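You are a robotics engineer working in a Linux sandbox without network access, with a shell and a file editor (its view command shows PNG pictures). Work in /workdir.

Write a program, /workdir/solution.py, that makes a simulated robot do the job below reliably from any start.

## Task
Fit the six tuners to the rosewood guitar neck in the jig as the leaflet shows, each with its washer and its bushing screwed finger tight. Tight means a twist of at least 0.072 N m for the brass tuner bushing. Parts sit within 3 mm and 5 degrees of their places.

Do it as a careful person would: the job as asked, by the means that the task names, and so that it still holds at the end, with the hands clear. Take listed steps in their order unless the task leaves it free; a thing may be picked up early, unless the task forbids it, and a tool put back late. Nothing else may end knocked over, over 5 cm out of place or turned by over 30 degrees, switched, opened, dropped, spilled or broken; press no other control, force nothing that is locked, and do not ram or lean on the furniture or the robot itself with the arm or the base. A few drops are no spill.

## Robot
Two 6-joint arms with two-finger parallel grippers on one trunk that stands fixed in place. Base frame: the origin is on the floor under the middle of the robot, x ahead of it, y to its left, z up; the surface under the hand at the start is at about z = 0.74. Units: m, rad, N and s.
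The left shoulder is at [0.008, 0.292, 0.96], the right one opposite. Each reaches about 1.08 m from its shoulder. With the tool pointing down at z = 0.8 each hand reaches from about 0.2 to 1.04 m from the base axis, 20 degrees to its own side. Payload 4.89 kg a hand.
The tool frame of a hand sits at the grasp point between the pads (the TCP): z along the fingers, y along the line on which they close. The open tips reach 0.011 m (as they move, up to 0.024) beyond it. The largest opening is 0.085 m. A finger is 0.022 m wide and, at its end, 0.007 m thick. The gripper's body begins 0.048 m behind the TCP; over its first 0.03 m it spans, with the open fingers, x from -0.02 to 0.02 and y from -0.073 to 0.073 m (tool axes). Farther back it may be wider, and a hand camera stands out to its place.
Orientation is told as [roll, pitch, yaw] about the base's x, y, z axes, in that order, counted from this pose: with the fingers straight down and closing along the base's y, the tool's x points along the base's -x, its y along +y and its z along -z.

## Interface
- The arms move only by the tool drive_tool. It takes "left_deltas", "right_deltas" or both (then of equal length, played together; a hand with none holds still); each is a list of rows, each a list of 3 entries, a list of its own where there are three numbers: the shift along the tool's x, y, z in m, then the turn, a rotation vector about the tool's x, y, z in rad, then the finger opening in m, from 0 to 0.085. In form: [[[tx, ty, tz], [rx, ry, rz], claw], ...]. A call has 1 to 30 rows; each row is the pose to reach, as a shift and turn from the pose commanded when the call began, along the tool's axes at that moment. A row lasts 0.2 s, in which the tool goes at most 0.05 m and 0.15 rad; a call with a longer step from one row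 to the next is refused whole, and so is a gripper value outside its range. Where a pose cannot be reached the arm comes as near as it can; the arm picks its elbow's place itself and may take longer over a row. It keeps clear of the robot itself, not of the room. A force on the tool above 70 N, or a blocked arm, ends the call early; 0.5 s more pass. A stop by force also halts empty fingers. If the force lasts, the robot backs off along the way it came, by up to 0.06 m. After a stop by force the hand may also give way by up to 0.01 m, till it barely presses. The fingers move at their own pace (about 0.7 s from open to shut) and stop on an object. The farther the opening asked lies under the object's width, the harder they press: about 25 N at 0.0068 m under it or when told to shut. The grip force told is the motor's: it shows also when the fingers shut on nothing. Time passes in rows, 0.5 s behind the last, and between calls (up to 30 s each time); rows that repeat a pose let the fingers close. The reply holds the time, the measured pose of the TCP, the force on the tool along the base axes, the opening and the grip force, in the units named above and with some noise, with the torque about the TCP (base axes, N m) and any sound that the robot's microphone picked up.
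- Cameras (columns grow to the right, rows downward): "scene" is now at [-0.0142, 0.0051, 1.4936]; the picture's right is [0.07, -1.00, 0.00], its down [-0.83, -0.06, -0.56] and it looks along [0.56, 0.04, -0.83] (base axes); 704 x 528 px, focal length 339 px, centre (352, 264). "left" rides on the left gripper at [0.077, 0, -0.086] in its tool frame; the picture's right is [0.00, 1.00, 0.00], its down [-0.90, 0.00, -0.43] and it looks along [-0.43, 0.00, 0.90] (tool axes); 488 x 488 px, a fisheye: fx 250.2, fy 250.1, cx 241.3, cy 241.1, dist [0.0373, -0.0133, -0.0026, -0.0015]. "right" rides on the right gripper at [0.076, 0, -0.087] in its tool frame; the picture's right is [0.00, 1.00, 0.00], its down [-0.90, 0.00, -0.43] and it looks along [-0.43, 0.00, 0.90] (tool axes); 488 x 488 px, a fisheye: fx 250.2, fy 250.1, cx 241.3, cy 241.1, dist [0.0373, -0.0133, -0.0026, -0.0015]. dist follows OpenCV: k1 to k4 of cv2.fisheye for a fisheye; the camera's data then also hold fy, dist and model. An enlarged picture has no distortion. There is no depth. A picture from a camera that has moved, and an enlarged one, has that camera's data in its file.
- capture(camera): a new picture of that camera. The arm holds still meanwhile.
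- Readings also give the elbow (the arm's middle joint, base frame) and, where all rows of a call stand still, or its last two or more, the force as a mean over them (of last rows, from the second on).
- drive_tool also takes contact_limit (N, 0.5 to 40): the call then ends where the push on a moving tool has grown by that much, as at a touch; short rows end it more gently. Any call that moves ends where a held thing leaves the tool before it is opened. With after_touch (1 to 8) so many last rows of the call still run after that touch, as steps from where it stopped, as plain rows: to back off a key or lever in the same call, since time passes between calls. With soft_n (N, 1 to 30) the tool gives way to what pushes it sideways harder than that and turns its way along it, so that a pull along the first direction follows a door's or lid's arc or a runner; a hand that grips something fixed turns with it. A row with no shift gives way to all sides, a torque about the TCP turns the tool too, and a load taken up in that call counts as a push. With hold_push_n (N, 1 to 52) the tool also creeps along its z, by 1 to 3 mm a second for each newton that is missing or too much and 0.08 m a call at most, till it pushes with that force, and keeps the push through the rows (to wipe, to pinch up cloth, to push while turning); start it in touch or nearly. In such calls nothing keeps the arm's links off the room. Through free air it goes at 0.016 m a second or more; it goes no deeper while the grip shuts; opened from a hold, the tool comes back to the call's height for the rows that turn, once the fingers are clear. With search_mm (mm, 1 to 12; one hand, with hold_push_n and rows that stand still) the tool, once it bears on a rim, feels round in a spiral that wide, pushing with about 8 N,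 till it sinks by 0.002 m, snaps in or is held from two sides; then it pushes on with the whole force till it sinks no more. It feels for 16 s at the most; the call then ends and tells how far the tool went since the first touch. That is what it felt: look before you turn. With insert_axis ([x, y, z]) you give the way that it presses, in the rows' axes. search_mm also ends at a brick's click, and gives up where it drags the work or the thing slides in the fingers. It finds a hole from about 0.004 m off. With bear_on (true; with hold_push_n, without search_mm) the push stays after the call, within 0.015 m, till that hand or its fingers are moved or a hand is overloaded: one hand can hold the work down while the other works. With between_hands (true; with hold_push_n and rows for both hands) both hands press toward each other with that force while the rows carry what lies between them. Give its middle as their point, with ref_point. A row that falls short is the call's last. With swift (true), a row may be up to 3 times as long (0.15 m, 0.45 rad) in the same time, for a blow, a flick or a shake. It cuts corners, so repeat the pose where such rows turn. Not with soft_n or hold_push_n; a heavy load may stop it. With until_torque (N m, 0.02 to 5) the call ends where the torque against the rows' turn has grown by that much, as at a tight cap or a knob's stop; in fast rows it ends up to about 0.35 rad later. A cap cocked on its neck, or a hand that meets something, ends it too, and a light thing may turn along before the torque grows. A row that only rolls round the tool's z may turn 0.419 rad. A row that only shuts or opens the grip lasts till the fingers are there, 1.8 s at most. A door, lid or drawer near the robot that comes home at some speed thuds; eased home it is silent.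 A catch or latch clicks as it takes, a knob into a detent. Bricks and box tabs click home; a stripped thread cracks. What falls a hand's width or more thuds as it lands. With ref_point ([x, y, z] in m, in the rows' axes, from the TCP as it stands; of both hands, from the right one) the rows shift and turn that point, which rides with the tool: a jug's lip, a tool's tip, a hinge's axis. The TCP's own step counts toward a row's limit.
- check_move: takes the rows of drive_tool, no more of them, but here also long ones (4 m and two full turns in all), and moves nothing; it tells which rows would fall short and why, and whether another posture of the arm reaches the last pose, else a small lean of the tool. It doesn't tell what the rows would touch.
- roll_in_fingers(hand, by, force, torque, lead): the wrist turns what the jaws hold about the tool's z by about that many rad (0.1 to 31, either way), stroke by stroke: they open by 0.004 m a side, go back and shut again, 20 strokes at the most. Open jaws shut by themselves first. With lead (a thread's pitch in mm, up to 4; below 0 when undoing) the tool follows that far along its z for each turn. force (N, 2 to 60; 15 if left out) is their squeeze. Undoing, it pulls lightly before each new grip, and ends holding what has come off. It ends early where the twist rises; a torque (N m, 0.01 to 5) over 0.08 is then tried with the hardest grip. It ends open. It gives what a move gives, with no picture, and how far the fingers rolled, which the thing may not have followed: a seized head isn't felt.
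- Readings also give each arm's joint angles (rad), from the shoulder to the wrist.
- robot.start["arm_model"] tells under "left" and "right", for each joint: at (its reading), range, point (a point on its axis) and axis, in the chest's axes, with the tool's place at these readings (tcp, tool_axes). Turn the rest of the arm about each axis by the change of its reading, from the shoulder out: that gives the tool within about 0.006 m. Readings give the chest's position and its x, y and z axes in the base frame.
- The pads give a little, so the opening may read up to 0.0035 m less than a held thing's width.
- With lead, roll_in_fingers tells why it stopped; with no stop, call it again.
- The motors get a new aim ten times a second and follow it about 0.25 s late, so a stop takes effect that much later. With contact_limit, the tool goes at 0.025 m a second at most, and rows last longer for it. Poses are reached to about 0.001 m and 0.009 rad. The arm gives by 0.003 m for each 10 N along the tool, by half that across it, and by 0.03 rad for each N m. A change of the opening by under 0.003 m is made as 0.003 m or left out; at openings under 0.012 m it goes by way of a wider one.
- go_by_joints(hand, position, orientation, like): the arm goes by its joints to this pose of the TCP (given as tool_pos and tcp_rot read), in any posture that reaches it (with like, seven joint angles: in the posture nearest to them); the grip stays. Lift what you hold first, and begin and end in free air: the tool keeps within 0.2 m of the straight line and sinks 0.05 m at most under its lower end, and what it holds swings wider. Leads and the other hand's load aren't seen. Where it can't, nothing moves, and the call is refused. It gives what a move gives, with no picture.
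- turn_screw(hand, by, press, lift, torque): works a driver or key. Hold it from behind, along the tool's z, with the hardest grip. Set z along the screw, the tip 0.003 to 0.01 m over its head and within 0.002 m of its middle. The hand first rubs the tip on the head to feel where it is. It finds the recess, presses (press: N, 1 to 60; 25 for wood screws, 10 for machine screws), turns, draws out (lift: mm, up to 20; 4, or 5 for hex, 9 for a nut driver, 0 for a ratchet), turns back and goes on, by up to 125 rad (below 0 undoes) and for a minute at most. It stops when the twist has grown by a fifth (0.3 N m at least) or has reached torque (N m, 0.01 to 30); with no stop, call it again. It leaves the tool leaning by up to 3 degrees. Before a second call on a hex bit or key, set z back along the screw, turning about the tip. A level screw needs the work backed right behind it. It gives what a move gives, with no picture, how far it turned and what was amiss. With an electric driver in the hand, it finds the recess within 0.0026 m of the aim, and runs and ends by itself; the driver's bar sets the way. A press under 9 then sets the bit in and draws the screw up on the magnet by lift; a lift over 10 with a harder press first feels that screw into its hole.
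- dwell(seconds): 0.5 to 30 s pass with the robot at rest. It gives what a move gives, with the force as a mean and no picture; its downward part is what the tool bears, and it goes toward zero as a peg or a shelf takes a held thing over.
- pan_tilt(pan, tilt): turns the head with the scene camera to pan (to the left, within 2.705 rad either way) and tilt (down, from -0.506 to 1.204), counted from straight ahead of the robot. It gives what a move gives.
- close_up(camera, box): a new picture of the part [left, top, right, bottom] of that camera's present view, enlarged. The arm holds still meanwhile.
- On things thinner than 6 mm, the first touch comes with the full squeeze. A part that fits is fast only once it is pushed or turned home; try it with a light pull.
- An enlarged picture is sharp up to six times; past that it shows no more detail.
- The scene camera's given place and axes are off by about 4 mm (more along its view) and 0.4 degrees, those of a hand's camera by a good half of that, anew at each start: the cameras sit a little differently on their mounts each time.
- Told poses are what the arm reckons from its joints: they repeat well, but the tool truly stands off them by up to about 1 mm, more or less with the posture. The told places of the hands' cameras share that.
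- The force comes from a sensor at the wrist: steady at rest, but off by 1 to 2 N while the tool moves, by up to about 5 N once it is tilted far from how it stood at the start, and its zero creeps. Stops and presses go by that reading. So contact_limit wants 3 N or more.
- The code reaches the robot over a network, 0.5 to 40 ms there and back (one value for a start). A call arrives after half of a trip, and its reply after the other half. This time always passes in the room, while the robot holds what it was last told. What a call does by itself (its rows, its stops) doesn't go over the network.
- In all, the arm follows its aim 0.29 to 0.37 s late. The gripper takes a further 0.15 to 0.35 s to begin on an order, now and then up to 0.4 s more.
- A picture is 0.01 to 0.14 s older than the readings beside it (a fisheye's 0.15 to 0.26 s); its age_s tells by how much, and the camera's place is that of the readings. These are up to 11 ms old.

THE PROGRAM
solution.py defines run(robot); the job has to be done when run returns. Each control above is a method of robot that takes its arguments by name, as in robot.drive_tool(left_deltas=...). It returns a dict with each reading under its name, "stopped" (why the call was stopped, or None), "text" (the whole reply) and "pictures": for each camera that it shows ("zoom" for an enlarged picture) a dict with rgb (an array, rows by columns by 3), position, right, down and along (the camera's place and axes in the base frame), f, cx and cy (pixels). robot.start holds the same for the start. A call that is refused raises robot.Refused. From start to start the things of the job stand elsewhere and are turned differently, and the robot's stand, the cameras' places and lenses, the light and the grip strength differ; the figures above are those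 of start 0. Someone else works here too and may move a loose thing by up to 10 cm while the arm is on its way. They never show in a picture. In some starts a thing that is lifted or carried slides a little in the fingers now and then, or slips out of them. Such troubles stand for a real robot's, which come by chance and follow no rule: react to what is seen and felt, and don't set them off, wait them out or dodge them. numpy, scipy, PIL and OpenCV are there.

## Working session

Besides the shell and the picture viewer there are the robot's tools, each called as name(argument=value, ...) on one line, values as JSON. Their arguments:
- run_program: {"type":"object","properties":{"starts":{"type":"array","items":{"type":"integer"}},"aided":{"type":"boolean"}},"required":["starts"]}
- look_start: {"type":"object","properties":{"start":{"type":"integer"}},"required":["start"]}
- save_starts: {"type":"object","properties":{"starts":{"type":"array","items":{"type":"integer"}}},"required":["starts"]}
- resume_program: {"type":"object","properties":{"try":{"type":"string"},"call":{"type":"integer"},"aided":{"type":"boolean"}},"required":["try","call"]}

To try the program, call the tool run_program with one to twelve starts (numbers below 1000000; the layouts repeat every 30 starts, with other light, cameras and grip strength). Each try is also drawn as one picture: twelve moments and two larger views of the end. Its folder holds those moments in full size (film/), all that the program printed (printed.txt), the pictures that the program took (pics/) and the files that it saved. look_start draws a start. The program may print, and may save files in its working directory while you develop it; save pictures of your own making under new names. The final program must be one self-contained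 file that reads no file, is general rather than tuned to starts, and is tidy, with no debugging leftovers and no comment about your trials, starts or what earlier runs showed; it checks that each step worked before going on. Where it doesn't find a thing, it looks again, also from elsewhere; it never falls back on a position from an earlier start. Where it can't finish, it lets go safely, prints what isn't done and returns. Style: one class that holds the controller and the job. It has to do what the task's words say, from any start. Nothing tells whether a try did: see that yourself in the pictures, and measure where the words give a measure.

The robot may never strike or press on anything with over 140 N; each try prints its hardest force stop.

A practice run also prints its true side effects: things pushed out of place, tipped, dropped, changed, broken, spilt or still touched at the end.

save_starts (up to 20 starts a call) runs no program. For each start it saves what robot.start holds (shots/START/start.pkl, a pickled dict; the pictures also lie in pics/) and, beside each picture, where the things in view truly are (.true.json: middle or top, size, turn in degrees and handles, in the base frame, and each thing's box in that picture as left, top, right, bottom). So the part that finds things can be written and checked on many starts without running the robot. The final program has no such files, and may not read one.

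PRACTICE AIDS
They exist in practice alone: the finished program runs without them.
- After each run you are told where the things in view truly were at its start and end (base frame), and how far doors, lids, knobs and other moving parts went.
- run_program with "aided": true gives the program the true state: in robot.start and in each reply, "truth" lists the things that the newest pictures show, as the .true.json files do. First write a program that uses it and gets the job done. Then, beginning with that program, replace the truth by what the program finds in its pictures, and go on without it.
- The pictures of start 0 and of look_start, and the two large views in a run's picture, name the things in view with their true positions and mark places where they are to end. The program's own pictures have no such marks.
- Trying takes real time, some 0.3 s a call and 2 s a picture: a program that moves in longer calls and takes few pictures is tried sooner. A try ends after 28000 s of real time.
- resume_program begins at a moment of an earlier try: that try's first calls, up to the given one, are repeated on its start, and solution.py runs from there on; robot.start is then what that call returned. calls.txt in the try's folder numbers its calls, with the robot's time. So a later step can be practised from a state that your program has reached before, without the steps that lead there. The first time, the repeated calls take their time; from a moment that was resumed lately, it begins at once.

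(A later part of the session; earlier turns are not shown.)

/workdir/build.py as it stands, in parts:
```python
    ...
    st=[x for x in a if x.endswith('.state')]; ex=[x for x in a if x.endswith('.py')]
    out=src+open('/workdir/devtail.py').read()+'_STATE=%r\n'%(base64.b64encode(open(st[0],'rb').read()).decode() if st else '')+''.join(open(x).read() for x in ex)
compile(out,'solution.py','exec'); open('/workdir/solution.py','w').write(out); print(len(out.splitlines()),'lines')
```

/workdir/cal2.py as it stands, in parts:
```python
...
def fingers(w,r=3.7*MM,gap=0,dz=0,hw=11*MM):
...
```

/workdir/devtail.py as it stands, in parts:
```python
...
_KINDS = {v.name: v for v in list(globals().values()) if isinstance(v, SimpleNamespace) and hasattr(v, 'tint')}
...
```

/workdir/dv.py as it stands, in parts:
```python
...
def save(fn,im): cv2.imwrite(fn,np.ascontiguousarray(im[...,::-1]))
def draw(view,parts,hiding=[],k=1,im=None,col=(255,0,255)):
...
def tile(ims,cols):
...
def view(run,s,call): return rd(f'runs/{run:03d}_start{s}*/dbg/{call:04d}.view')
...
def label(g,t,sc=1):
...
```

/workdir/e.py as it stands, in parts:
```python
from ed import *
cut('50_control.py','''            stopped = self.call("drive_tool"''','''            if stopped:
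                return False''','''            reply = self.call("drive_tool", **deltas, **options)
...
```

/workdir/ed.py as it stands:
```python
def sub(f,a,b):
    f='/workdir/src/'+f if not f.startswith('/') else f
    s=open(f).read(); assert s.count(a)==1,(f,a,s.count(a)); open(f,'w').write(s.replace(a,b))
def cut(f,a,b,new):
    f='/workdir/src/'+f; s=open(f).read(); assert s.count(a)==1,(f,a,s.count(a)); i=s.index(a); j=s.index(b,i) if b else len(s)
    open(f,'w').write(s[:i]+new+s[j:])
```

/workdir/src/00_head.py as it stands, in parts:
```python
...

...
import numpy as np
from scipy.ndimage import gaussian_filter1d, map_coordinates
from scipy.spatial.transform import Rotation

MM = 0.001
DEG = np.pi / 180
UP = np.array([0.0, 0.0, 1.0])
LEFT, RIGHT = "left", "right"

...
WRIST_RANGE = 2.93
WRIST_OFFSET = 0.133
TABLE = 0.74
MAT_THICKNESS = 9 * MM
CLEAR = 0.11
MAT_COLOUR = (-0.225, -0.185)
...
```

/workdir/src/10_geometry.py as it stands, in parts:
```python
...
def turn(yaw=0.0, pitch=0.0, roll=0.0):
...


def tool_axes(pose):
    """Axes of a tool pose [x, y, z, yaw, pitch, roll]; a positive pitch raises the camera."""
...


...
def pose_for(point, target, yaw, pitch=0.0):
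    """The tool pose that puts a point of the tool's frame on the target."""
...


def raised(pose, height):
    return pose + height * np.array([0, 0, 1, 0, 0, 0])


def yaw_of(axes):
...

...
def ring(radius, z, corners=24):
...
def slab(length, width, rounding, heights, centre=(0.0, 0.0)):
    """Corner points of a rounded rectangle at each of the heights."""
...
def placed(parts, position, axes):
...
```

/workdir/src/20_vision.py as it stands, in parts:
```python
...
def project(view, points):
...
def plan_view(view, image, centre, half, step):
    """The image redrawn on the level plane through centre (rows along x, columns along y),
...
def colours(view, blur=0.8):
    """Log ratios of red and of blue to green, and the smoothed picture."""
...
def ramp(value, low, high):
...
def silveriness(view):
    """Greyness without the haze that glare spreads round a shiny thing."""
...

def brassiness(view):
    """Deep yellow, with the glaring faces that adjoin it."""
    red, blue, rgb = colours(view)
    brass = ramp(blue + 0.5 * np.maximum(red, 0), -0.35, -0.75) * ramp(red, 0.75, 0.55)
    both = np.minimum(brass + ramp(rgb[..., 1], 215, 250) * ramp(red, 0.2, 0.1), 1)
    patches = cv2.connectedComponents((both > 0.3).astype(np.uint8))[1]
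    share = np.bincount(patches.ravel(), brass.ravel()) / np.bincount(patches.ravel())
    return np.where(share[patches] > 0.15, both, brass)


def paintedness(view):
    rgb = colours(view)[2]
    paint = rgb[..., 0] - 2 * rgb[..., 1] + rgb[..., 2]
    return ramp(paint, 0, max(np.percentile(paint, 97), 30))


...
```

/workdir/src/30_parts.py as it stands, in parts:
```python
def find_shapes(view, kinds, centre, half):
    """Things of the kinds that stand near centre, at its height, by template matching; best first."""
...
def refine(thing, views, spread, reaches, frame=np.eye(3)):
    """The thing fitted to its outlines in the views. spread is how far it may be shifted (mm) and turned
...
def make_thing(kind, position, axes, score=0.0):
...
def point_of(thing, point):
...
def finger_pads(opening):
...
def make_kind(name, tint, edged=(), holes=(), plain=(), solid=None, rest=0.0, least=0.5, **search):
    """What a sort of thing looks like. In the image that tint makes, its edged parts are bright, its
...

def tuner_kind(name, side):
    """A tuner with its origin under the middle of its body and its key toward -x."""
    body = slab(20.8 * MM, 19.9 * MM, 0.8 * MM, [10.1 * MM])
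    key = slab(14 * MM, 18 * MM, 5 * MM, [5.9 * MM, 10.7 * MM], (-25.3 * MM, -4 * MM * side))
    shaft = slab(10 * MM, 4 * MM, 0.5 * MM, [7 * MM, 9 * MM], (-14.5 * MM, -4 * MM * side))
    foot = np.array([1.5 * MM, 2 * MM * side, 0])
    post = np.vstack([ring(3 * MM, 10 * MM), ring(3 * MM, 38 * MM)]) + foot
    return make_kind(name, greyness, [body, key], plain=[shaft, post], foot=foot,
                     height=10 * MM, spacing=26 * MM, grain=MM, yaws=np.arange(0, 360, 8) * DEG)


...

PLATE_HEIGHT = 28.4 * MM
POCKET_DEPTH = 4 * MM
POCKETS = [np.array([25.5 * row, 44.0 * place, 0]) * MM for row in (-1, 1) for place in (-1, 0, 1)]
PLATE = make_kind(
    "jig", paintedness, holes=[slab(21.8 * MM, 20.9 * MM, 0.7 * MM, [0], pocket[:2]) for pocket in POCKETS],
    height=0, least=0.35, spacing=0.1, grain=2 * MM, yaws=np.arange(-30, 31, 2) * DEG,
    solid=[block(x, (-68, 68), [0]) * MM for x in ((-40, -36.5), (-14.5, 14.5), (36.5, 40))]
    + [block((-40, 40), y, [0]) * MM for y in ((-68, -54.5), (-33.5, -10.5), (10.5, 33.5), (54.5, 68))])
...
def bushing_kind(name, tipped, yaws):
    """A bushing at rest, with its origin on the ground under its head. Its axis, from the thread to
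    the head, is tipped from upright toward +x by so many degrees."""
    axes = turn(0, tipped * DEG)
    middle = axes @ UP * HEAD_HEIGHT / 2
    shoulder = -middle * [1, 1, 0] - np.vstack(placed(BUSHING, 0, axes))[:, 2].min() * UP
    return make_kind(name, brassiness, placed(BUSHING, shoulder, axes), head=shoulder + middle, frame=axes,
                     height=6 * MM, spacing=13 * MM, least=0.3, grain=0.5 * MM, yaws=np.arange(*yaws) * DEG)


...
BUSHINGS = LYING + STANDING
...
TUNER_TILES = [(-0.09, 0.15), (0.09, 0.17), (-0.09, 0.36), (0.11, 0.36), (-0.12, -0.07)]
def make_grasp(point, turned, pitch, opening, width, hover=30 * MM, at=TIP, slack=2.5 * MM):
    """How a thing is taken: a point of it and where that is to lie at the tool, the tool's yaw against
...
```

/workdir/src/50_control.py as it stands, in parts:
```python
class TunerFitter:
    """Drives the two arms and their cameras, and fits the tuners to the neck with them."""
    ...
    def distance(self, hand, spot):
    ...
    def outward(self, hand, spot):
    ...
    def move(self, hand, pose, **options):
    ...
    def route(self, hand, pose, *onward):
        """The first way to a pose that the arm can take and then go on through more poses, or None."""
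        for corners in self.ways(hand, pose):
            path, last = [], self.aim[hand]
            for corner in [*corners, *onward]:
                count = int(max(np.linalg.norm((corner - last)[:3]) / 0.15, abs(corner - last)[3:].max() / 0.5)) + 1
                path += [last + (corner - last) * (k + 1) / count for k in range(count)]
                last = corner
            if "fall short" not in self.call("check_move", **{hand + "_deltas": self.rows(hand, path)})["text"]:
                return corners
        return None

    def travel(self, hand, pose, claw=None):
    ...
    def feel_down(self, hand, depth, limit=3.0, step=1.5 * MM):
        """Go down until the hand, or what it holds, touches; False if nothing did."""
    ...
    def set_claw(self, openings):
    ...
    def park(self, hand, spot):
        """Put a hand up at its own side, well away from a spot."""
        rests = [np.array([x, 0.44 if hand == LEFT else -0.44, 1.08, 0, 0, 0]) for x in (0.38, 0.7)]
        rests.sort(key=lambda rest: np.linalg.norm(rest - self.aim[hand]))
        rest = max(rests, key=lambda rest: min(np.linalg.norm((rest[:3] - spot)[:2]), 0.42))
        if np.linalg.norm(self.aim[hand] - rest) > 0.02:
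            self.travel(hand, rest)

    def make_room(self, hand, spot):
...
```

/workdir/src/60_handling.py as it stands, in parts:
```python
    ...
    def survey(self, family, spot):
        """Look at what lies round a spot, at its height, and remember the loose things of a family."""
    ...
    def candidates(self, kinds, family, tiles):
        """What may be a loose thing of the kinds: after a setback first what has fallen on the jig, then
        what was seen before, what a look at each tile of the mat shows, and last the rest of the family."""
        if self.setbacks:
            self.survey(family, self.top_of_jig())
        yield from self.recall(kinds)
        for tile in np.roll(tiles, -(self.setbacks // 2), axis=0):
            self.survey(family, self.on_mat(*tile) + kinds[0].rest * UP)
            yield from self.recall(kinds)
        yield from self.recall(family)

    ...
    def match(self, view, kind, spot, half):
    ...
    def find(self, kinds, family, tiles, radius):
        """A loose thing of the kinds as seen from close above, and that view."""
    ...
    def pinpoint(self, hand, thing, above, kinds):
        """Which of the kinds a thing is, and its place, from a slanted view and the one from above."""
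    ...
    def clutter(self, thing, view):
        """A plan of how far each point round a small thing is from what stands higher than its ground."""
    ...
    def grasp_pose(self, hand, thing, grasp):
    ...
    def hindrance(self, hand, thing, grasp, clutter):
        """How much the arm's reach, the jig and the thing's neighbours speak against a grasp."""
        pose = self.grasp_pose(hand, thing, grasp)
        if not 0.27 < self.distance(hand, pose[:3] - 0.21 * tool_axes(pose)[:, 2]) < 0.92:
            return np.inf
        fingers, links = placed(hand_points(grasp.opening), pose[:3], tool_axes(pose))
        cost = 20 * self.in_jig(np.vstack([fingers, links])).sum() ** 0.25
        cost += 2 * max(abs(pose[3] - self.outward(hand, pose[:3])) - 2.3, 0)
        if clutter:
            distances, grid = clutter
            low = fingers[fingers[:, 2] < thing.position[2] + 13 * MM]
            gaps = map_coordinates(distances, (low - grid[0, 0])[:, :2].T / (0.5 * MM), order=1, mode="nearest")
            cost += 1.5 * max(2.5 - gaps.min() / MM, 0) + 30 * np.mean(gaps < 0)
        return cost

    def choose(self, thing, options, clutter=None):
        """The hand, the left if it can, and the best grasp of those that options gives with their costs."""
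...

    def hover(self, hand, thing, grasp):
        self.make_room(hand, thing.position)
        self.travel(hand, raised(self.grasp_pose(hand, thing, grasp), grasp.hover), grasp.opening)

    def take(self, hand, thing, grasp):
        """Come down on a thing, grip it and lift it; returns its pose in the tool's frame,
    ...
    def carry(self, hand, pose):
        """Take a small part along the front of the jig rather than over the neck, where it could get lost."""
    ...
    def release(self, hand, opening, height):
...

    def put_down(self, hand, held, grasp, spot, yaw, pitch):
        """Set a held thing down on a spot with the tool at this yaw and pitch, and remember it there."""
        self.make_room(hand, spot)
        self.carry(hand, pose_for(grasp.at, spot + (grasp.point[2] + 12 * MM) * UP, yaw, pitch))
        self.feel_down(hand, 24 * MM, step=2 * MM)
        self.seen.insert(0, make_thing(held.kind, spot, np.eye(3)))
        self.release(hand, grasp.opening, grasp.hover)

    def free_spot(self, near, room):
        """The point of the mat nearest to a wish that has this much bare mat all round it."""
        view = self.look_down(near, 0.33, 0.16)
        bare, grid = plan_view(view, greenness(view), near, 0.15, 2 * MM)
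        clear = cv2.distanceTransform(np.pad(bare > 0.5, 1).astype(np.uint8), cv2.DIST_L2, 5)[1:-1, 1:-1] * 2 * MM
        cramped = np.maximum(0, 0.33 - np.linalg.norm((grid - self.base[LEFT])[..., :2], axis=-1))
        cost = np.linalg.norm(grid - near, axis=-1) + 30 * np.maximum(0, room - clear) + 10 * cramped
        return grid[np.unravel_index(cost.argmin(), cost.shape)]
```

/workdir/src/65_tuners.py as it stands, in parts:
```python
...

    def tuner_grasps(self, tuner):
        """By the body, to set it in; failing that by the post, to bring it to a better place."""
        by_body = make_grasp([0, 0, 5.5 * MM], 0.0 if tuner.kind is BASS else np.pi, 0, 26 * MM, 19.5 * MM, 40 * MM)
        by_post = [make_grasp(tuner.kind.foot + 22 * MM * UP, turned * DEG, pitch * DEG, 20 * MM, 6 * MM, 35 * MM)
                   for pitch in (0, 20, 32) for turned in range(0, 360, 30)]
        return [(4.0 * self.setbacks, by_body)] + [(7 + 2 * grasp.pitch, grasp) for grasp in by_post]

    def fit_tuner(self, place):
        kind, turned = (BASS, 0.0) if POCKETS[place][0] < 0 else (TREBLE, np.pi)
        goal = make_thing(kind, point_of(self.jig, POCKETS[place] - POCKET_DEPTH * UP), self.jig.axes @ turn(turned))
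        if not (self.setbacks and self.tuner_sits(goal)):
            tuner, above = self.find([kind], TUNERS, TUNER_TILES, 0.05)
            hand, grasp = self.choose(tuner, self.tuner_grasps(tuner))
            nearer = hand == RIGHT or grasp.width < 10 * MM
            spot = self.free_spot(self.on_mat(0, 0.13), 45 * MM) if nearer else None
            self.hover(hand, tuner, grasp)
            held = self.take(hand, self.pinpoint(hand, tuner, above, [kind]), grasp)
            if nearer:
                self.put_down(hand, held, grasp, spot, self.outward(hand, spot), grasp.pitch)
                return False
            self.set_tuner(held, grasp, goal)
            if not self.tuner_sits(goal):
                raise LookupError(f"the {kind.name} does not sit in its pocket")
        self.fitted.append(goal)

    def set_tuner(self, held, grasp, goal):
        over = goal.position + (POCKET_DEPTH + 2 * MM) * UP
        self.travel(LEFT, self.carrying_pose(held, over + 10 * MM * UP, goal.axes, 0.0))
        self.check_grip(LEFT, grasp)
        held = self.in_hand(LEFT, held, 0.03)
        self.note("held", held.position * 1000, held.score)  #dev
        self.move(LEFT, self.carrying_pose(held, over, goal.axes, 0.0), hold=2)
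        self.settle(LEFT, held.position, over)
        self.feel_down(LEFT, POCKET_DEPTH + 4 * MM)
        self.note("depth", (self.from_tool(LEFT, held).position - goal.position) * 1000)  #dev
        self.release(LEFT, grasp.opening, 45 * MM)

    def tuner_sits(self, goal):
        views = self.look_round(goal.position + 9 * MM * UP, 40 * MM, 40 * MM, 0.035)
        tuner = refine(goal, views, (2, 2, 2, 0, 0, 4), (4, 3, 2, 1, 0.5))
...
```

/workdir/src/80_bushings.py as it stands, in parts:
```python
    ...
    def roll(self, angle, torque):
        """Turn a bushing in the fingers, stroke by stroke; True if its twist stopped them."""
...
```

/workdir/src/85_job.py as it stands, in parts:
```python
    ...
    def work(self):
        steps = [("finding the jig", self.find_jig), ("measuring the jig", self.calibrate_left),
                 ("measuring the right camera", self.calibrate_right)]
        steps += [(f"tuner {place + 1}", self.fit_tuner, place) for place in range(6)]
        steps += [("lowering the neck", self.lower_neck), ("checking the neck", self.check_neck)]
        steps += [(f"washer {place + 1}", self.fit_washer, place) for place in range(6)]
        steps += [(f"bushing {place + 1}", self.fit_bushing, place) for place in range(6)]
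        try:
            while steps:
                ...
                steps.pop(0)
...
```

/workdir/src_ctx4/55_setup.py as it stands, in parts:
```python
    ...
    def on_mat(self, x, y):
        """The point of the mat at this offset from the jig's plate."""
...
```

View /workdir/v/a.png

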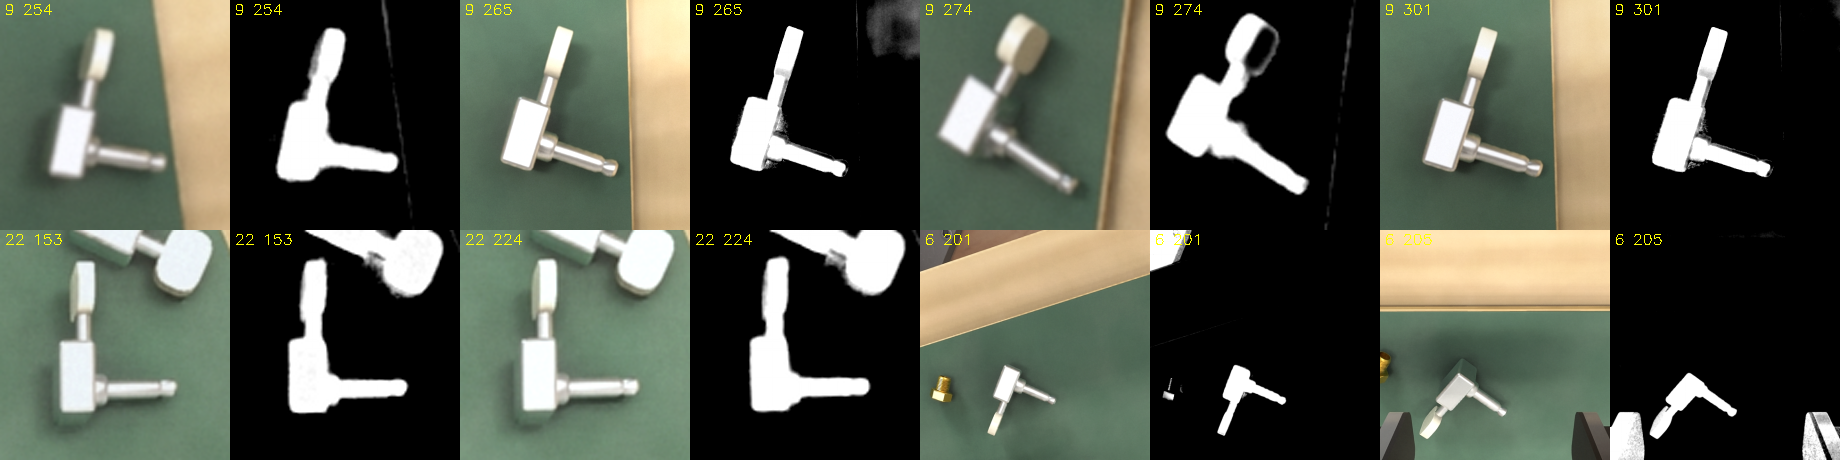

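```bash
cd /workdir; cp -r src src_ctx5; python3 - <<'E'
from ed import *
cut('30_parts.py','def tuner_kind(name, side):','PLATE_HEIGHT =','''def tuner_kind(name, side, frame=np.eye(3)):
    """A tuner at rest, with its origin on the ground under the middle of its body. Its post is up and its
    key toward -x, unless the frame turns it otherwise."""
    foot = np.array([1.5 * MM, 2 * MM * side, 0])
    parts = [slab(20.8 * MM, 19.9 * MM, 0.8 * MM, [0, 10.1 * MM]),
             slab(14 * MM, 18 * MM, 5 * MM, [5.9 * MM, 10.7 * MM], (-25.3 * MM, -4 * MM * side)),
             slab(10 * MM, 4 * MM, 0.5 * MM, [7 * MM, 9 * MM], (-14.5 * MM, -4 * MM * side)),
             np.vstack([ring(3 * MM, 10 * MM), ring(3 * MM, 38 * MM)]) + foot]
    body = parts[0] @ frame.T
    shift = -np.r_[body.mean(0)[:2], body[:, 2].min()]
    body, key, shaft, post = placed(parts, shift, frame)
    face, toppled = body[body[:, 2] > body[:, 2].max() - MM], frame[2, 2] < 0.5
    return make_kind(name, greyness, [face, key] + [post] * int(toppled), plain=[shaft] + [post] * int(not toppled),
                     post=post.mean(0), key=key.mean(0), height=10 * MM, spacing=26 * MM, grain=MM,
                     yaws=np.arange(0, 360, 8) * DEG)


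BASS = tuner_kind("bass tuner", 1)
TREBLE = tuner_kind("treble tuner", -1)
TOPPLED = [tuner_kind("toppled tuner", side, turn(0, 90 * DEG) @ turn(spun * DEG))
           for side in (1, -1) for spun in (-90, 0, 90)]
TUNERS = [BASS, TREBLE, *TOPPLED]

''')
cut('20_vision.py','def brassiness(view):','def paintedness','''def brassiness(view):
    """Deep or glaring yellow, with the white faces that adjoin it and the bores that it encloses."""
    red, blue, rgb = colours(view)
    deep = ramp(blue + 0.5 * np.maximum(red, 0), -0.35, -0.75) * ramp(red, 0.75, 0.55)
    glaring = ramp(blue + 1.7 * red, -0.22, -0.4) * ramp(red, -0.06, 0) * ramp(rgb[..., 1], 130, 180)
    brass = np.maximum(deep, glaring)
    both = np.minimum(brass + ramp(rgb[..., 1], 215, 250) * ramp(red, 0.2, 0.1), 1)
    patches = cv2.connectedComponents((both > 0.3).astype(np.uint8))[1]
    share = np.bincount(patches.ravel(), brass.ravel()) / np.bincount(patches.ravel())
    brass = np.where(share[patches] > 0.15, both, brass)
    return np.maximum(brass, binary_erosion(binary_fill_holes(brass > 0.4), iterations=2))


''')
sub('00_head.py','from scipy.ndimage import gaussian_filter1d','from scipy.ndimage import binary_erosion, binary_fill_holes, gaussian_filter1d')
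E
cat > t.py <<'E'
from dv import *
import re
from multiprocessing import Pool
new=brassiness
old_src=open('src_ctx5/20_vision.py').read(); ns=dict(globals()); exec(old_src[old_src.index('def brassiness'):old_src.index('def paintedness')],ns); old=ns['brassiness']
def job(s):
    L=open(f'runs/032_start{s}/trace.txt').read().split('\n'); n=0; on=False; out=[]; seen=set()
    jig=[np.array(l.split('[')[1].split(']')[0].split(),float)/1000 for l in L if l.startswith('>> jig')][0]
    for l in L:
        m=re.match(r'(\d+) [\d.]+ ',l)
        if m:n=int(m[1])
        if 'fit_bushing' in l:on=True
        if on and l.startswith('>> seen') and len(out)<14:
            v=view(32,s,n); c=v.position+v.axes[:,2]*(.749-v.position[2])/v.axes[2,2]; r=[]
            for t in (old,new):
                for k in BUSHINGS:k.tint=t
                r.append([x for x in find_shapes(v,BUSHINGS,c,.15) if not(abs(x.position[0]-jig[0])<.05 and x.position[1]<jig[1]+.08)])
            rows=[]
            for x in r[1]:
                o=[y.score for y in r[0] if np.linalg.norm(y.position-x.position)<.01]
                rows.append((n,x.position,max(o+[0]),x.score))
            rows+=[(n,y.position,y.score,0) for y in r[0] if not any(np.linalg.norm(y.position-x.position)<.01 for x in r[1])]
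            out.append(rows)
    return s,sum(out,[])
R=Pool(8).map(job,[5,6,7,11,12,14,15,16,18,19]); ims=[]; A=[]
for s,rows in R:
    for n,p,o,w in rows:
        A.append((o,w))
        if min(o,w)<.45:
            v=view(32,s,n); u=project(v,p+.006*UP).round().astype(int)
            im=cv2.copyMakeBorder(v.rgb,30,30,30,30,0)[max(u[1]+5,0):u[1]+55,max(u[0]+5,0):u[0]+55]
            if im.size: ims.append(label(cv2.resize(im,(120,120)),f'{s} {o:.2f} {w:.2f}'.replace('0.','.')))
A=np.array(A); print(len(A),len(ims),A[A.min(1)>.45].mean(0)); save('v/a.png',tile(ims[:75],15))
E
nproc; time python3 t.py
```

```text
2
90 30 [0.6464 0.7069]
real	0m47.188s
user	1m28.456s
sys	0m1.746s
```

View /workdir/v/a.png

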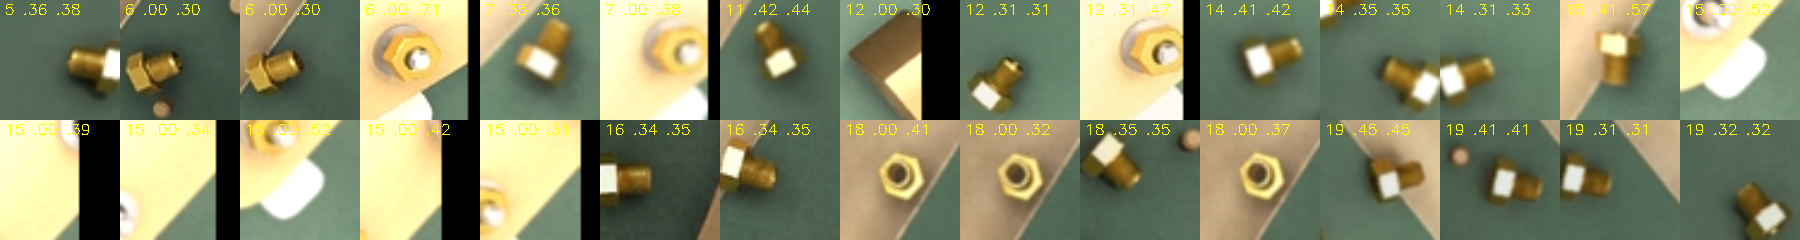

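```bash
cd /workdir; python3 - <<'E'
from ed import *
cut('20_vision.py','def brassiness(view):','def paintedness','''def brassiness(view):
    """Deep yellow, with the glaring faces that adjoin it and the bores that it encloses."""
    red, blue, rgb = colours(view)
    brass = ramp(blue + 0.5 * np.maximum(red, 0), -0.35, -0.75) * ramp(red, 0.75, 0.55)
    both = np.minimum(brass + ramp(rgb[..., 1], 215, 250) * ramp(red, 0.2, 0.1), 1)
    patches = cv2.connectedComponents((both > 0.3).astype(np.uint8))[1]
    share = np.bincount(patches.ravel(), brass.ravel()) / np.bincount(patches.ravel())
    brass = np.where(share[patches] > 0.15, both, brass)
    return np.maximum(brass, binary_erosion(binary_fill_holes(binary_closing(brass > 0.2, iterations=2)), iterations=2))


''')
sub('00_head.py','import binary_erosion,','import binary_closing, binary_erosion,')
E
python3 t.py; python3 - <<'E'
from dv import *
for s,c in((12,1128),(12,1118),(18,1194),(18,921)):
    v=view(32,s,c); p=v.position+v.axes[:,2]*(.749-v.position[2])/v.axes[2,2]
    for k in BUSHINGS:k.least=.15
    print(s,c,[(t.kind.name,t.position.round(3).tolist(),round(float(t.score),2)) for t in find_shapes(v,BUSHINGS,p,.17)])
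E
```

```text
87 27 [0.6464 0.7251]
12 1128 [('upended bushing', [0.308, -0.262, 0.749], 0.16)]
12 1118 [('upright bushing', [0.308, -0.251, 0.749], 0.72), ('tilted bushing', [0.307, -0.264, 0.749], 0.16)]
18 1194 [('upended bushing', [0.382, 0.166, 0.749], 0.81), ('bushing', [0.382, 0.218, 0.749], 0.68), ('upended bushing', [0.436, 0.166, 0.749], 0.49), ('upended bushing', [0.215, 0.128, 0.749], 0.3)]
18 921 [('bushing', [0.384, 0.167, 0.749], 0.74), ('tilted bushing', [0.377, 0.219, 0.749], 0.59), ('upended bushing', [0.216, 0.128, 0.749], 0.54), ('tilted bushing', [0.39, 0.219, 0.749], 0.44), ('bushing', [0.372, 0.172, 0.749], 0.25)]
```

View /workdir/v/a.png

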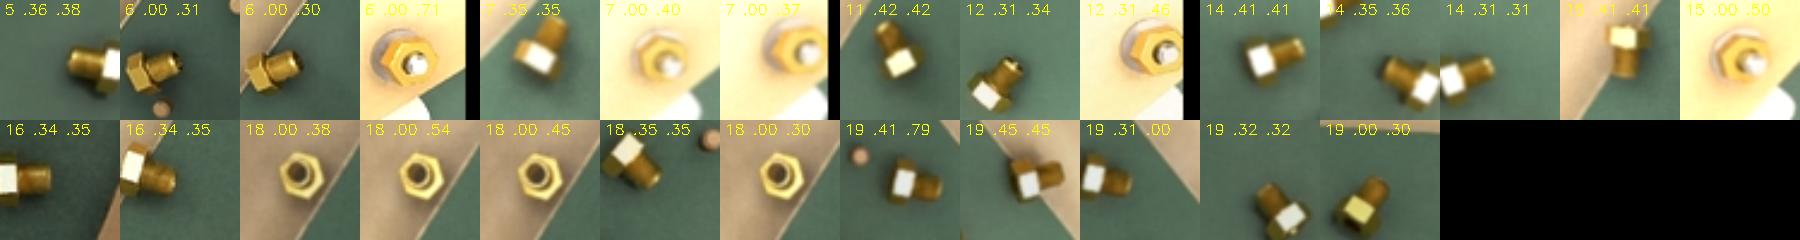

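```bash
cd /workdir; python3 - <<'E'
from ed import *
sub('50_control.py','''        rests = [np.array([x, 0.44 if hand == LEFT else -0.44, 1.08, 0, 0, 0]) for x in (0.38, 0.7)]
''','''        rests = [np.array([x, y if hand == LEFT else -y, 1.08, 0, 0, 0]) for x, y in RESTS]
''')
sub('00_head.py','WRIST_OFFSET = 0.133\n','WRIST_OFFSET = 0.133\nRESTS = [(0.38, 0.43), (0.72, 0.35)]\nBENCH_END = -0.615\n')
sub('50_control.py','''        """The first way to a pose that the arm can take and then go on through more poses, or None."""
''','''        """The first way to a pose that the arm can take and then go on through more poses, or None.
        The wrist has to stay over the bench, which ends at a wall."""
        if self.jig and wrist_of(pose)[1] < self.jig.position[1] + BENCH_END:
            return None
''')
sub('10_geometry.py','def raised(pose, height):','''def wrist_of(pose):
    return pose[:3] - 0.21 * tool_axes(pose)[:, 2]


def raised(pose, height):''')
sub('60_handling.py','self.distance(hand, pose[:3] - 0.21 * tool_axes(pose)[:, 2])','self.distance(hand, wrist_of(pose))')
sub('60_handling.py','''        what was seen before, what a look at each tile of the mat shows, and last the rest of the family."""''',
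'''        what was seen before, what a look at each tile of the mat shows, and last the rest of the family.
        Each new search looks from other places, since glare can hide a thing."""''')
sub('60_handling.py','''        for tile in np.roll(tiles, -(self.setbacks // 2), axis=0):
            self.survey(family, self.on_mat(*tile) + kinds[0].rest * UP)
''','''        aside = (0, 0, 0.09, -0.09)[self.setbacks % 4]
        for x, y in np.roll(tiles, -(self.setbacks // 2), axis=0):
            self.survey(family, self.on_mat(x, max(y + aside, -0.53)) + kinds[0].rest * UP)
''')
sub('60_handling.py','''    def hover(self, hand, thing, grasp):
        self.make_room(hand, thing.position)
        self.travel(hand, raised(self.grasp_pose(hand, thing, grasp), grasp.hover), grasp.opening)
''','''    def hover(self, hand, thing, grasp, opening=None):
        self.make_room(hand, thing.position)
        self.travel(hand, raised(self.grasp_pose(hand, thing, grasp), grasp.hover), opening or grasp.opening)
''')
sub('60_handling.py','''        pose = self.grasp_pose(hand, thing, grasp)
        self.move(hand, raised(pose, grasp.hover))
''','''        pose = self.grasp_pose(hand, thing, grasp)
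        if self.claw[hand] != grasp.opening:
            self.set_claw({hand: grasp.opening})
        self.move(hand, raised(pose, grasp.hover))
''')
cut('60_handling.py','    def put_down(','    def free_spot','''    def put_down(self, hand, held, grasp, spot, yaw, pitch):
        """Set a held thing down on a spot with the tool at this yaw and pitch, and remember it there."""
        pose = pose_for(held.position, spot, yaw, pitch)
        points = np.vstack(placed(held.kind.solid, held.position, held.axes) + finger_pads(grasp.width))
        lowest = pose[2] + (points @ tool_axes(pose)[2]).min()
        self.make_room(hand, spot)
        self.carry(hand, raised(pose, spot[2] - lowest + 12 * MM))
        self.feel_down(hand, 24 * MM, step=2 * MM)
        self.seen.insert(0, make_thing(held.kind, spot, np.eye(3)))
        self.release(hand, grasp.opening, grasp.hover)

''')
cut('65_tuners.py','    def tuner_grasps(','    def set_tuner','''    def tuner_grasps(self, tuner):
        """By the body, to set it in; failing that by the post, to bring it to a better place."""
        by_body = make_grasp([0, 0, 5.5 * MM], 0.0 if tuner.kind is BASS else np.pi, 0, 26 * MM, 19.5 * MM, 40 * MM)
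        by_post = [make_grasp(tuner.kind.post - 2 * MM * UP, turned * DEG, pitch * DEG, 20 * MM, 6 * MM, 35 * MM)
                   for pitch in (0, 20, 32) for turned in range(0, 360, 30)]
        return [(4.0 * self.setbacks, by_body)] + [(7 + 2 * grasp.pitch, grasp) for grasp in by_post]

    def toppled_grasps(self, tuner):
        """By the post with its tip toward the camera, to stand it up; failing that any way, to move it."""
        post = tuner.kind.post * [1, 1, 0] + [7 * MM, 0, 3 * MM]
        key = np.r_[tuner.kind.key[:2], max(tuner.kind.key[2] - 8 * MM, 3 * MM)]
        return [((turned != 180 or pitch > 0) * 10 + abs(pitch + 20) / 15,
                 make_grasp(point + abs(pitch) / 8 * MM * UP, turned * DEG, pitch * DEG, 18 * MM, 5.5 * MM,
                            45 * MM, slack=4.5 * MM))
                for point, turned in ((post, 180), (post, 0), (key, 90), (key, 270)) for pitch in (-20, 0, 22)]

    def fit_tuner(self, place):
        kind, turned = (BASS, 0.0) if POCKETS[place][0] < 0 else (TREBLE, np.pi)
        goal = make_thing(kind, point_of(self.jig, POCKETS[place] - POCKET_DEPTH * UP), self.jig.axes @ turn(turned))
        if not (self.setbacks and self.tuner_sits(goal)):
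            tuner, above = self.find([kind, *TOPPLED], TUNERS, TUNER_TILES, 0.05)
            toppled = tuner.kind is not kind
            options = self.toppled_grasps(tuner) if toppled else self.tuner_grasps(tuner)
            hand, grasp = self.choose(tuner, options, self.clutter(tuner, above))
            nearer = hand == RIGHT or grasp.width < 10 * MM
            spot = self.free_spot(self.on_mat(0, 0.13), 45 * MM) if nearer else None
            self.hover(hand, tuner, grasp, 60 * MM)
            held = self.take(hand, self.pinpoint(hand, tuner, above, TOPPLED if toppled else [kind]), grasp)
            if nearer:
                righting = toppled and hand == LEFT and grasp.turned == np.pi and grasp.pitch <= 0
                lean = (90 * DEG, 60 * DEG) if righting else (self.outward(hand, spot), grasp.pitch)
                self.put_down(hand, held, grasp, spot, *lean)
                return False
            self.set_tuner(held, grasp, goal)
            if not self.tuner_sits(goal):
                raise LookupError(f"the {kind.name} does not sit in its pocket")
        self.fitted.append(goal)

''')
sub('30_parts.py','''    return make_kind(name, greyness, [face, key]''','''    return make_kind(name, greyness, [face, key]''')
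E
grep -n "_KINDS" devtail.py | head -2; cat > t.py <<'E'
from dv import *
import time
print(180*DEG==np.pi,[ (k.post*1000).round(1).tolist()+(k.key*1000).round(1).tolist() for k in TUNERS])
def match(view, kind, spot, half):
    return min(find_shapes(view, [kind], spot, half), default=None,key=lambda thing: np.linalg.norm(thing.position - spot) - 0.03 * thing.score)
ims=[]
for run,s,c,p in [(32,9,254,None),(32,22,102,None),(32,9,265,[.484,.4]),(32,9,301,[.484,.4]),(32,22,153,[.284,.371]),(29,6,201,0),(32,22,107,0),(32,6,103,0),(32,6,135,None)]:
    v=view(run,s,c); ctr=v.position+v.axes[:,2]*(.749-v.position[2])/v.axes[2,2]; t0=time.time()
    if p is None:
        T=find_shapes(v,TUNERS,ctr,.135); print(s,c,round(time.time()-t0,1),[(t.kind.name[:3],t.position[:2].round(3).tolist(),round(float(t.score),2)) for t in T])
    else:
        sp=np.r_[p,.749] if p else ctr
        M=[match(v,k,sp,.03) for k in TUNERS]; F=[refine(m,[v],(2,2,0,0,0,8),(2,1.5,1,.5)) if m else None for m in M]
        print(s,c,round(time.time()-t0,1),[(round(float(m.score),2),round(float(f.score),2)) if m else 0 for m,f in zip(M,F)]); T=[max(filter(None,F),key=lambda f:f.score)]
    im=v.rgb.copy()
    for t in T: draw(v,placed(t.kind.solid,t.position,t.axes),im=im)
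    ims.append(label(im,f'{s} {c}',.75))
save('v/a.png',tile(ims,5))
E
python3 t.py
```

```text
51:_KINDS = {v.name: v for v in list(globals().values()) if isinstance(v, SimpleNamespace) and hasattr(v, 'tint')}
55:    def persistent_load(self, n): return _KINDS[n]
True [[1.5, 2.0, 24.0, -25.3, -4.0, 8.3], [1.5, -2.0, 24.0, -25.3, 4.0, 8.3], [19.0, -1.5, 7.9, 3.3, 25.3, 13.9], [19.0, 2.0, 8.9, 3.2, -4.0, 35.7], [19.0, 1.5, 11.9, 3.3, -25.3, 5.9], [19.0, -1.5, 11.9, 3.3, 25.3, 5.9], [19.0, -2.0, 8.9, 3.2, 4.0, 35.7], [19.0, 1.5, 7.9, 3.3, -25.3, 13.9]]
9 254 0.4 [('top', [0.487, 0.384], 0.8)]
22 102 0.4 []
9 265 0.5 [(0.51, 0.26), (0.53, 0.18), (0.77, 0.81), (0.73, 0.55), (0.65, 0.39), (0.8, 0.54), (0.79, 0.74), (0.65, 0.35)]
9 301 0.5 [(0.5, 0.26), (0.52, 0.14), (0.77, 0.78), (0.73, 0.55), (0.64, 0.37), (0.79, 0.55), (0.77, 0.63), (0.63, 0.36)]
22 153 0.5 [(0.53, 0.38), (0.53, 0.26), (0.83, 0.78), (0.73, 0.55), (0.62, 0.4), (0.79, 0.67), (0.7, 0.38), (0.61, 0.35)]
6 201 0.4 [0, 0, 0, 0, 0, 0, 0, 0]Traceback (most recent call last):
  File "/workdir/t.py", line 14, in <module>
    print(s,c,round(time.time()-t0,1),[(round(float(m.score),2),round(float(f.score),2)) if m else 0 for m,f in zip(M,F)]); T=[max(filter(None,F),key=lambda f:f.score)]
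                                                                                                                               ~~~^^^^^^^^^^^^^^^^^^^^^^^^^^^^^^^^^^^^^
ValueError: max() iterable argument is empty
```

View /workdir/v/a.png

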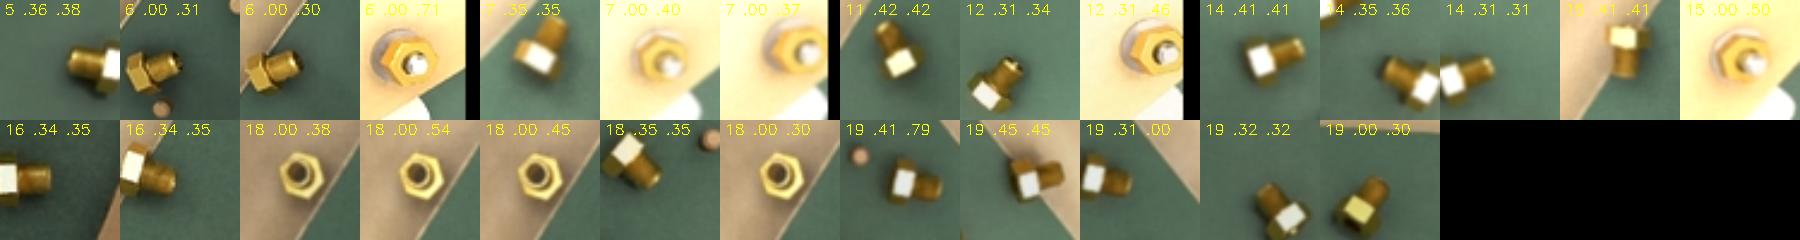

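```bash
cd /workdir; python3 - <<'E'
from ed import *
sub('/workdir/devtail.py',"_KINDS = {v.name: v for v in list(globals().values()) if isinstance(v, SimpleNamespace) and hasattr(v, 'tint')}","_KINDS = {v.name: v for v in list(globals().values()) if isinstance(v, SimpleNamespace) and hasattr(v, 'tint')}\nfor _n, _k in enumerate(TOPPLED): _k.name += str(_n); _KINDS[_k.name] = _k")
E
cat > t.py <<'E'
from dv import *
import re
from multiprocessing import Pool
exec(''.join(l for f in sorted(glob.glob('src/[5-8]*.py')) for l in open(f) if not l.rstrip().endswith('#dev')))
J=TunerFitter.__new__(TunerFitter); J.floor=.749; J.base={LEFT:np.array([.06,.42,.96])}; J.seats=[]; J.fitted=[]; J.setbacks=0
def job(s):
    L=open(f'runs/032_start{s}/trace.txt').read().split('\n'); n=0; out=[]; ims=[]
    jig=[np.array(l.split('[')[1].split(']')[0].split(),float)/1000 for l in L if l.startswith('>> jig')][0]; J.jig=make_thing(PLATE,jig,np.eye(3))
    for l in L:
        m=re.match(r'(\d+) [\d.]+ ',l)
        if m:n=int(m[1])
        if 'lower_neck' in l or n>330:break
        if l.startswith('>> close'):
            v=view(32,s,n); c=v.position+v.axes[:,2]*(.749-v.position[2])/v.axes[2,2]
            F=[(k,refine(m,[v],(2,2,0,0,0,8),(2,1.5,1,.5))) for k,m in enumerate(J.match(v,k,c,.03) for k in TUNERS) if m]
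            if not F: out.append('-'); continue
            k,b=max(F,key=lambda f:f[1].score); second=max([f.score for j,f in F if (j>1)!=(k>1)]+[0]); txt=f'{k}:{b.score:.2f}/{second:.2f}'
            if b.score>.5:
                cl=J.clutter(b,v); o=J.toppled_grasps(b) if k>1 else J.tuner_grasps(b)
                r=[c+J.hindrance(LEFT,b,g,cl) for c,g in o]; txt+=f'[{r[0]:.0f},{min(r[1:]):.0f}]'
                if k>1 or 3<r[0]<1e3:
                    im=draw(v,placed(b.kind.solid,b.position,b.axes)); ims.append(label(im,f'{s} {n} {txt}',.6))
            out.append(txt.replace('0.','.'))
    return s,out,ims
R=Pool(2).map(job,[5,6,7,9,11,12,14,15,16,18,19,22])
for s,o,_ in R: print(s,*o)
save('v/a.png',tile(sum([r[2] for r in R],[])[:18],6))
E
python3 t.py
```

```text
multiprocessing.pool.RemoteTraceback: 
"""
Traceback (most recent call last):
  File "/workdir/t.py", line 20, in job
    r=[c+J.hindrance(LEFT,b,g,cl) for c,g in o]; txt+=f'[{r[0]:.0f},{min(r[1:]):.0f}]'
         ~~~~~~~~~~~^^^^^^^^^^^^^
  File "<string>", line 408, in hindrance
ValueError: zero-size array to reduction operation minimum which has no identity
"""

The above exception was the direct cause of the following exception:

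Traceback (most recent call last):
  File "/workdir/t.py", line 25, in <module>
    R=Pool(2).map(job,[5,6,7,9,11,12,14,15,16,18,19,22])
ValueError: zero-size array to reduction operation minimum which has no identity
```

View /workdir/v/a.png

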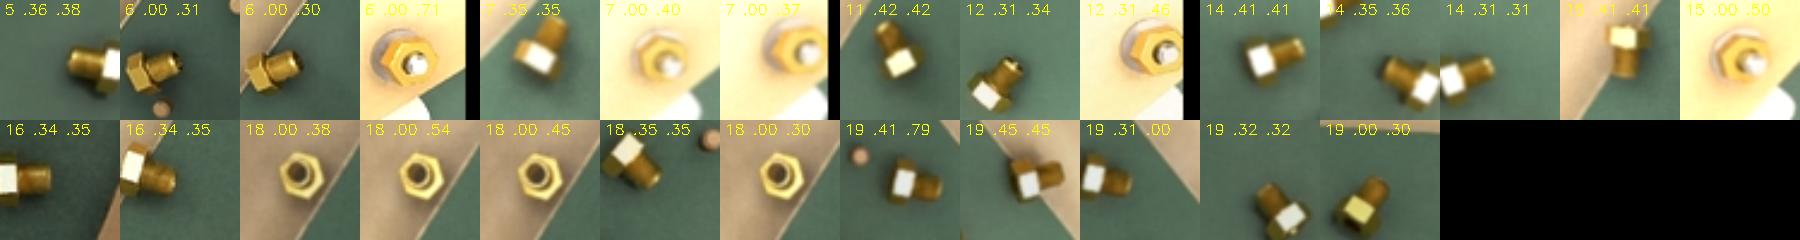

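```bash
cd /workdir; python3 - <<'E'
from ed import *
sub('60_handling.py','''        if clutter:
            distances, grid = clutter
            low = fingers[fingers[:, 2] < thing.position[2] + 13 * MM]
''','''        low = fingers[fingers[:, 2] < thing.position[2] + 13 * MM]
        if clutter and len(low):
            distances, grid = clutter
''')
E
rm v/a.png; python3 t.py
```

```text
5 1:.43/.00 - - - 1:.33/.00 - - - -
6 - - - - - - - - - -
7 - - - - - - - - - - - -
9 - - 1:.81/.00[2,7] - - - 1:.78/.00[2,7] - - - - 1:.29/.00 1:.81/.00[2,7] - 1:.44/.00 - - - - - - - - -
11 - - - - - - - - - - -
12 - - 1:.86/.20[0,7] - - - 1:.86/.15[0,7] - - 1:.85/.19[0,7] - - - - - 1:.21/.00
14 - - - 0:.21/.00 - - - - -
15 - 0:.21/.00 - - 6:.17/.00 0:.24/.00 - 1:.20/.00 -
16 - - 1:.13/.00 1:.92/.13[inf,8] - - - - - -
18 - - 1:.19/.00 - - - - - - - -
19 - - - 6:.25/.24 - - 1:.17/.00 - - 1:.38/.16 - -
22 - - - - - - - - - - - - - - - - - 2:.47/.15 - - - -Traceback (most recent call last):
  File "/workdir/t.py", line 27, in <module>
    save('v/a.png',tile(sum([r[2] for r in R],[])[:18],6))
                   ~~~~^^^^^^^^^^^^^^^^^^^^^^^^^^^^^^^^^^
  File "/workdir/dv.py", line 14, in tile
    h=max(i.shape[0] for i in ims); w=max(i.shape[1] for i in ims); out=np.zeros((h*((len(ims)+cols-1)//cols),w*cols,3),np.uint8)
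ValueError: max() iterable argument is empty
```

```bash
cd /workdir; cat >> dv.py <<'E'
def middle(v,z=.749):
    r=v.axes@np.r_[(np.array(v.rgb.shape[1::-1])/2-v.centre)/v.f,1]; return v.position+r*(z-v.position[2])/r[2]
E
sed -i 's/c=v.position+v.axes\[:,2\]\*(.749-v.position\[2\])\/v.axes\[2,2\]/c=middle(v)/' t.py; python3 t.py
```

```text
5 0:.97/.14[0,7] 0:.92/.37[inf,8] 0:.91/.19[0,7] 0:.97/.22[0,7] 1:.21/.21 0:.95/.17[0,7] 1:.89/.19[0,7] 6:.28/.22 1:.69/.27[2,7]
6 0:.98/.17[0,7] 0:.31/.25 0:.95/.16[0,7] 3:.24/.17 6:.26/.17 0:.98/.31[0,7] 1:1.00/.15[0,7] 1:.99/.18[0,7] - 1:.97/.17[0,7]
7 0:.86/.20[0,7] 0:.92/.25[0,7] 0:.89/.20[0,7] 1:.97/.22[0,7] 6:.25/.23 6:.31/.19 6:.28/.24 1:.85/.20[1,7] - - - 1:.98/.21[0,7]
9 0:.74/.23[0,7] - 6:.21/.20 1:.20/.19 3:.27/.19 3:.22/.16 3:.23/.20 3:.27/.17 0:.73/.21[0,7] 0:.68/.23[0,7] - 3:.24/.20 3:.21/.20 3:.25/.16 3:.21/.19 2:.81/.26[14,10] 6:.31/.28 6:.30/.26 - 2:.78/.22[16,10] 1:.75/.21[2,7] 1:.91/.20[0,7] 1:.90/.20[inf,8] 3:.22/.19
11 0:.92/.21[2,7] 0:.91/.33[inf,8] 0:.99/.14[1,7] 0:.91/.22[0,7] 0:.95/.20[0,7] 1:.92/.33[inf,8] 1:.85/.22[0,7] - - - 1:.88/.26[0,7]
12 0:.96/.28[0,7] 0:.91/.23[0,7] 3:.29/.17 3:.24/.22 3:.28/.18 0:.96/.22[0,7] 3:.32/.16 3:.26/.20 3:.23/.18 3:.32/.17 3:.26/.16 3:.23/.14 0:.75/.22[0,7] - 1:1.00/.15[0,7] 1:.98/.16[0,7]
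14 0:.89/.18[0,7] 0:.94/.20[0,7] 0:.99/.25[inf,8] 0:.97/.19[2,7] 6:.23/.16 6:.28/.18 0:.98/.20[1,7] 1:.67/.24[0,7] 1:.97/.17[0,7]
15 0:.88/.21[0,7] 0:.96/.14[inf,8] 0:.96/.32[0,7] 6:.20/.17 3:.32/.00 0:.98/.11[inf,8] 0:.84/.20[0,7] 1:.96/.19[0,7] 1:.92/.21[0,7]
16 0:.86/.31[0,7] 0:.89/.34[inf,8] 0:.94/.14[2,7] 3:.31/.25 0:.93/.33[inf,8] 0:.94/.18[0,7] 1:.82/.22[inf,8] 1:.93/.19[2,7] - 0:.30/.28
18 0:.96/.44[inf,8] 0:.92/.21[0,7] 0:.98/.16[inf,8] 0:.97/.20[1,7] 3:.25/.19 6:.34/.23 6:.27/.19 4:.32/.23 0:.72/.28[0,7] 1:.93/.18[0,7] 1:.88/.21[0,7]
19 0:.95/.20[0,7] 0:.92/.21[inf,8] 0:.98/.20[1,7] 0:.97/.30[inf,8] 0:.95/.15[0,7] 1:.98/.21[0,7] 1:.97/.19[0,7] - - 1:.33/.18 - 6:.37/.07
22 0:.99/.21[inf,8] 0:.97/.20[0,7] 0:.19/.18 6:.21/.19 0:.91/.20[0,7] 6:.21/.15 3:.21/.16 - 6:.21/.19 6:.20/.17 6:.21/.16 3:.25/.18 6:.22/.19 3:.24/.13 6:.28/.28 6:.30/.25 - 1:.95/.22[inf,8] 1:.93/.19[0,7] 1:.84/.26[0,7] - 2:.66/.53[0,11]
```

View /workdir/v/a.png

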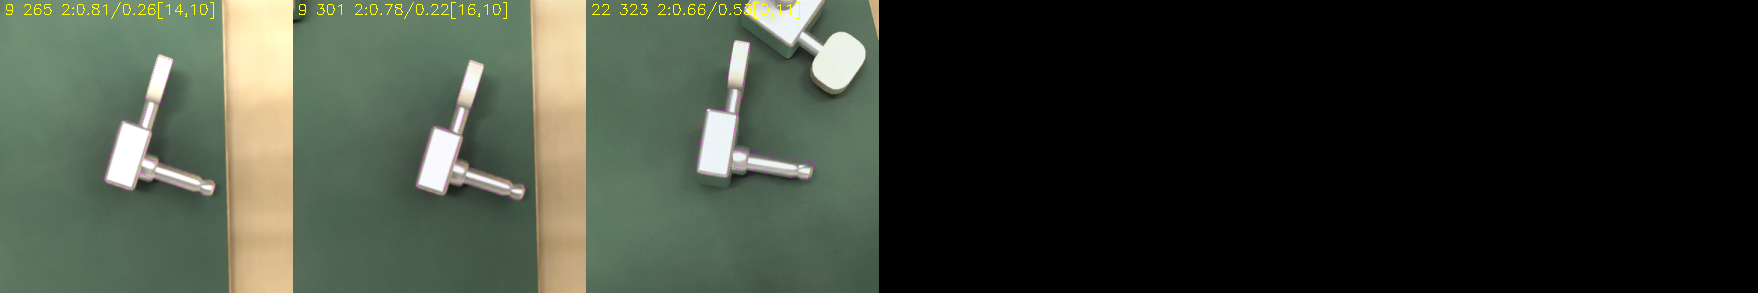

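```bash
cd /workdir; cat > t2.py <<'E'
exec(open('t.py').read().split('def job')[0])
J.jig=make_thing(PLATE,np.array([.387,.153,.7775]),np.eye(3))
v=view(32,9,265); b=refine(J.match(v,TUNERS[2],middle(v),.03),[v],(2,2,0,0,0,8),(2,1.5,1,.5)); d,g=J.clutter(b,v)
print(b.position,yaw_of(b.axes),[(round(c+J.hindrance(LEFT,b,x,(d,g)),1),round(J.hindrance(LEFT,b,x,None),1)) for c,x in J.toppled_grasps(b)])
pl=plan_view(v,v.rgb,b.position+.004*UP,.04,.0005)[0]
save('v/a.png',tile([cv2.resize(a,None,fx=2,fy=2) for a in (pl,ramp(d,-.002,.01),plan_view(v,silveriness(v),b.position+.004*UP,.04,.0005)[0],plan_view(v,brassiness(v),b.position+.004*UP,.04,.0005)[0])],4))
E
python3 t2.py
```

```text
[0.4887 0.383  0.749 ] 1.1897721390539555 [(np.float64(14.2), np.float64(0.0)), (np.float64(13.6), np.float64(0.0)), (np.float64(22.5), np.float64(0.0)), (np.float64(19.8), np.float64(0.0)), (np.float64(23.6), np.float64(0.0)), (np.float64(27.2), np.float64(0.0)), (np.float64(11.1), np.float64(1.1)), (np.float64(12.4), np.float64(1.0)), (np.float64(13.8), np.float64(1.0)), (np.float64(10.0), np.float64(0.0)), (np.float64(11.3), np.float64(0.0)), (np.float64(12.8), np.float64(0.0))]
```

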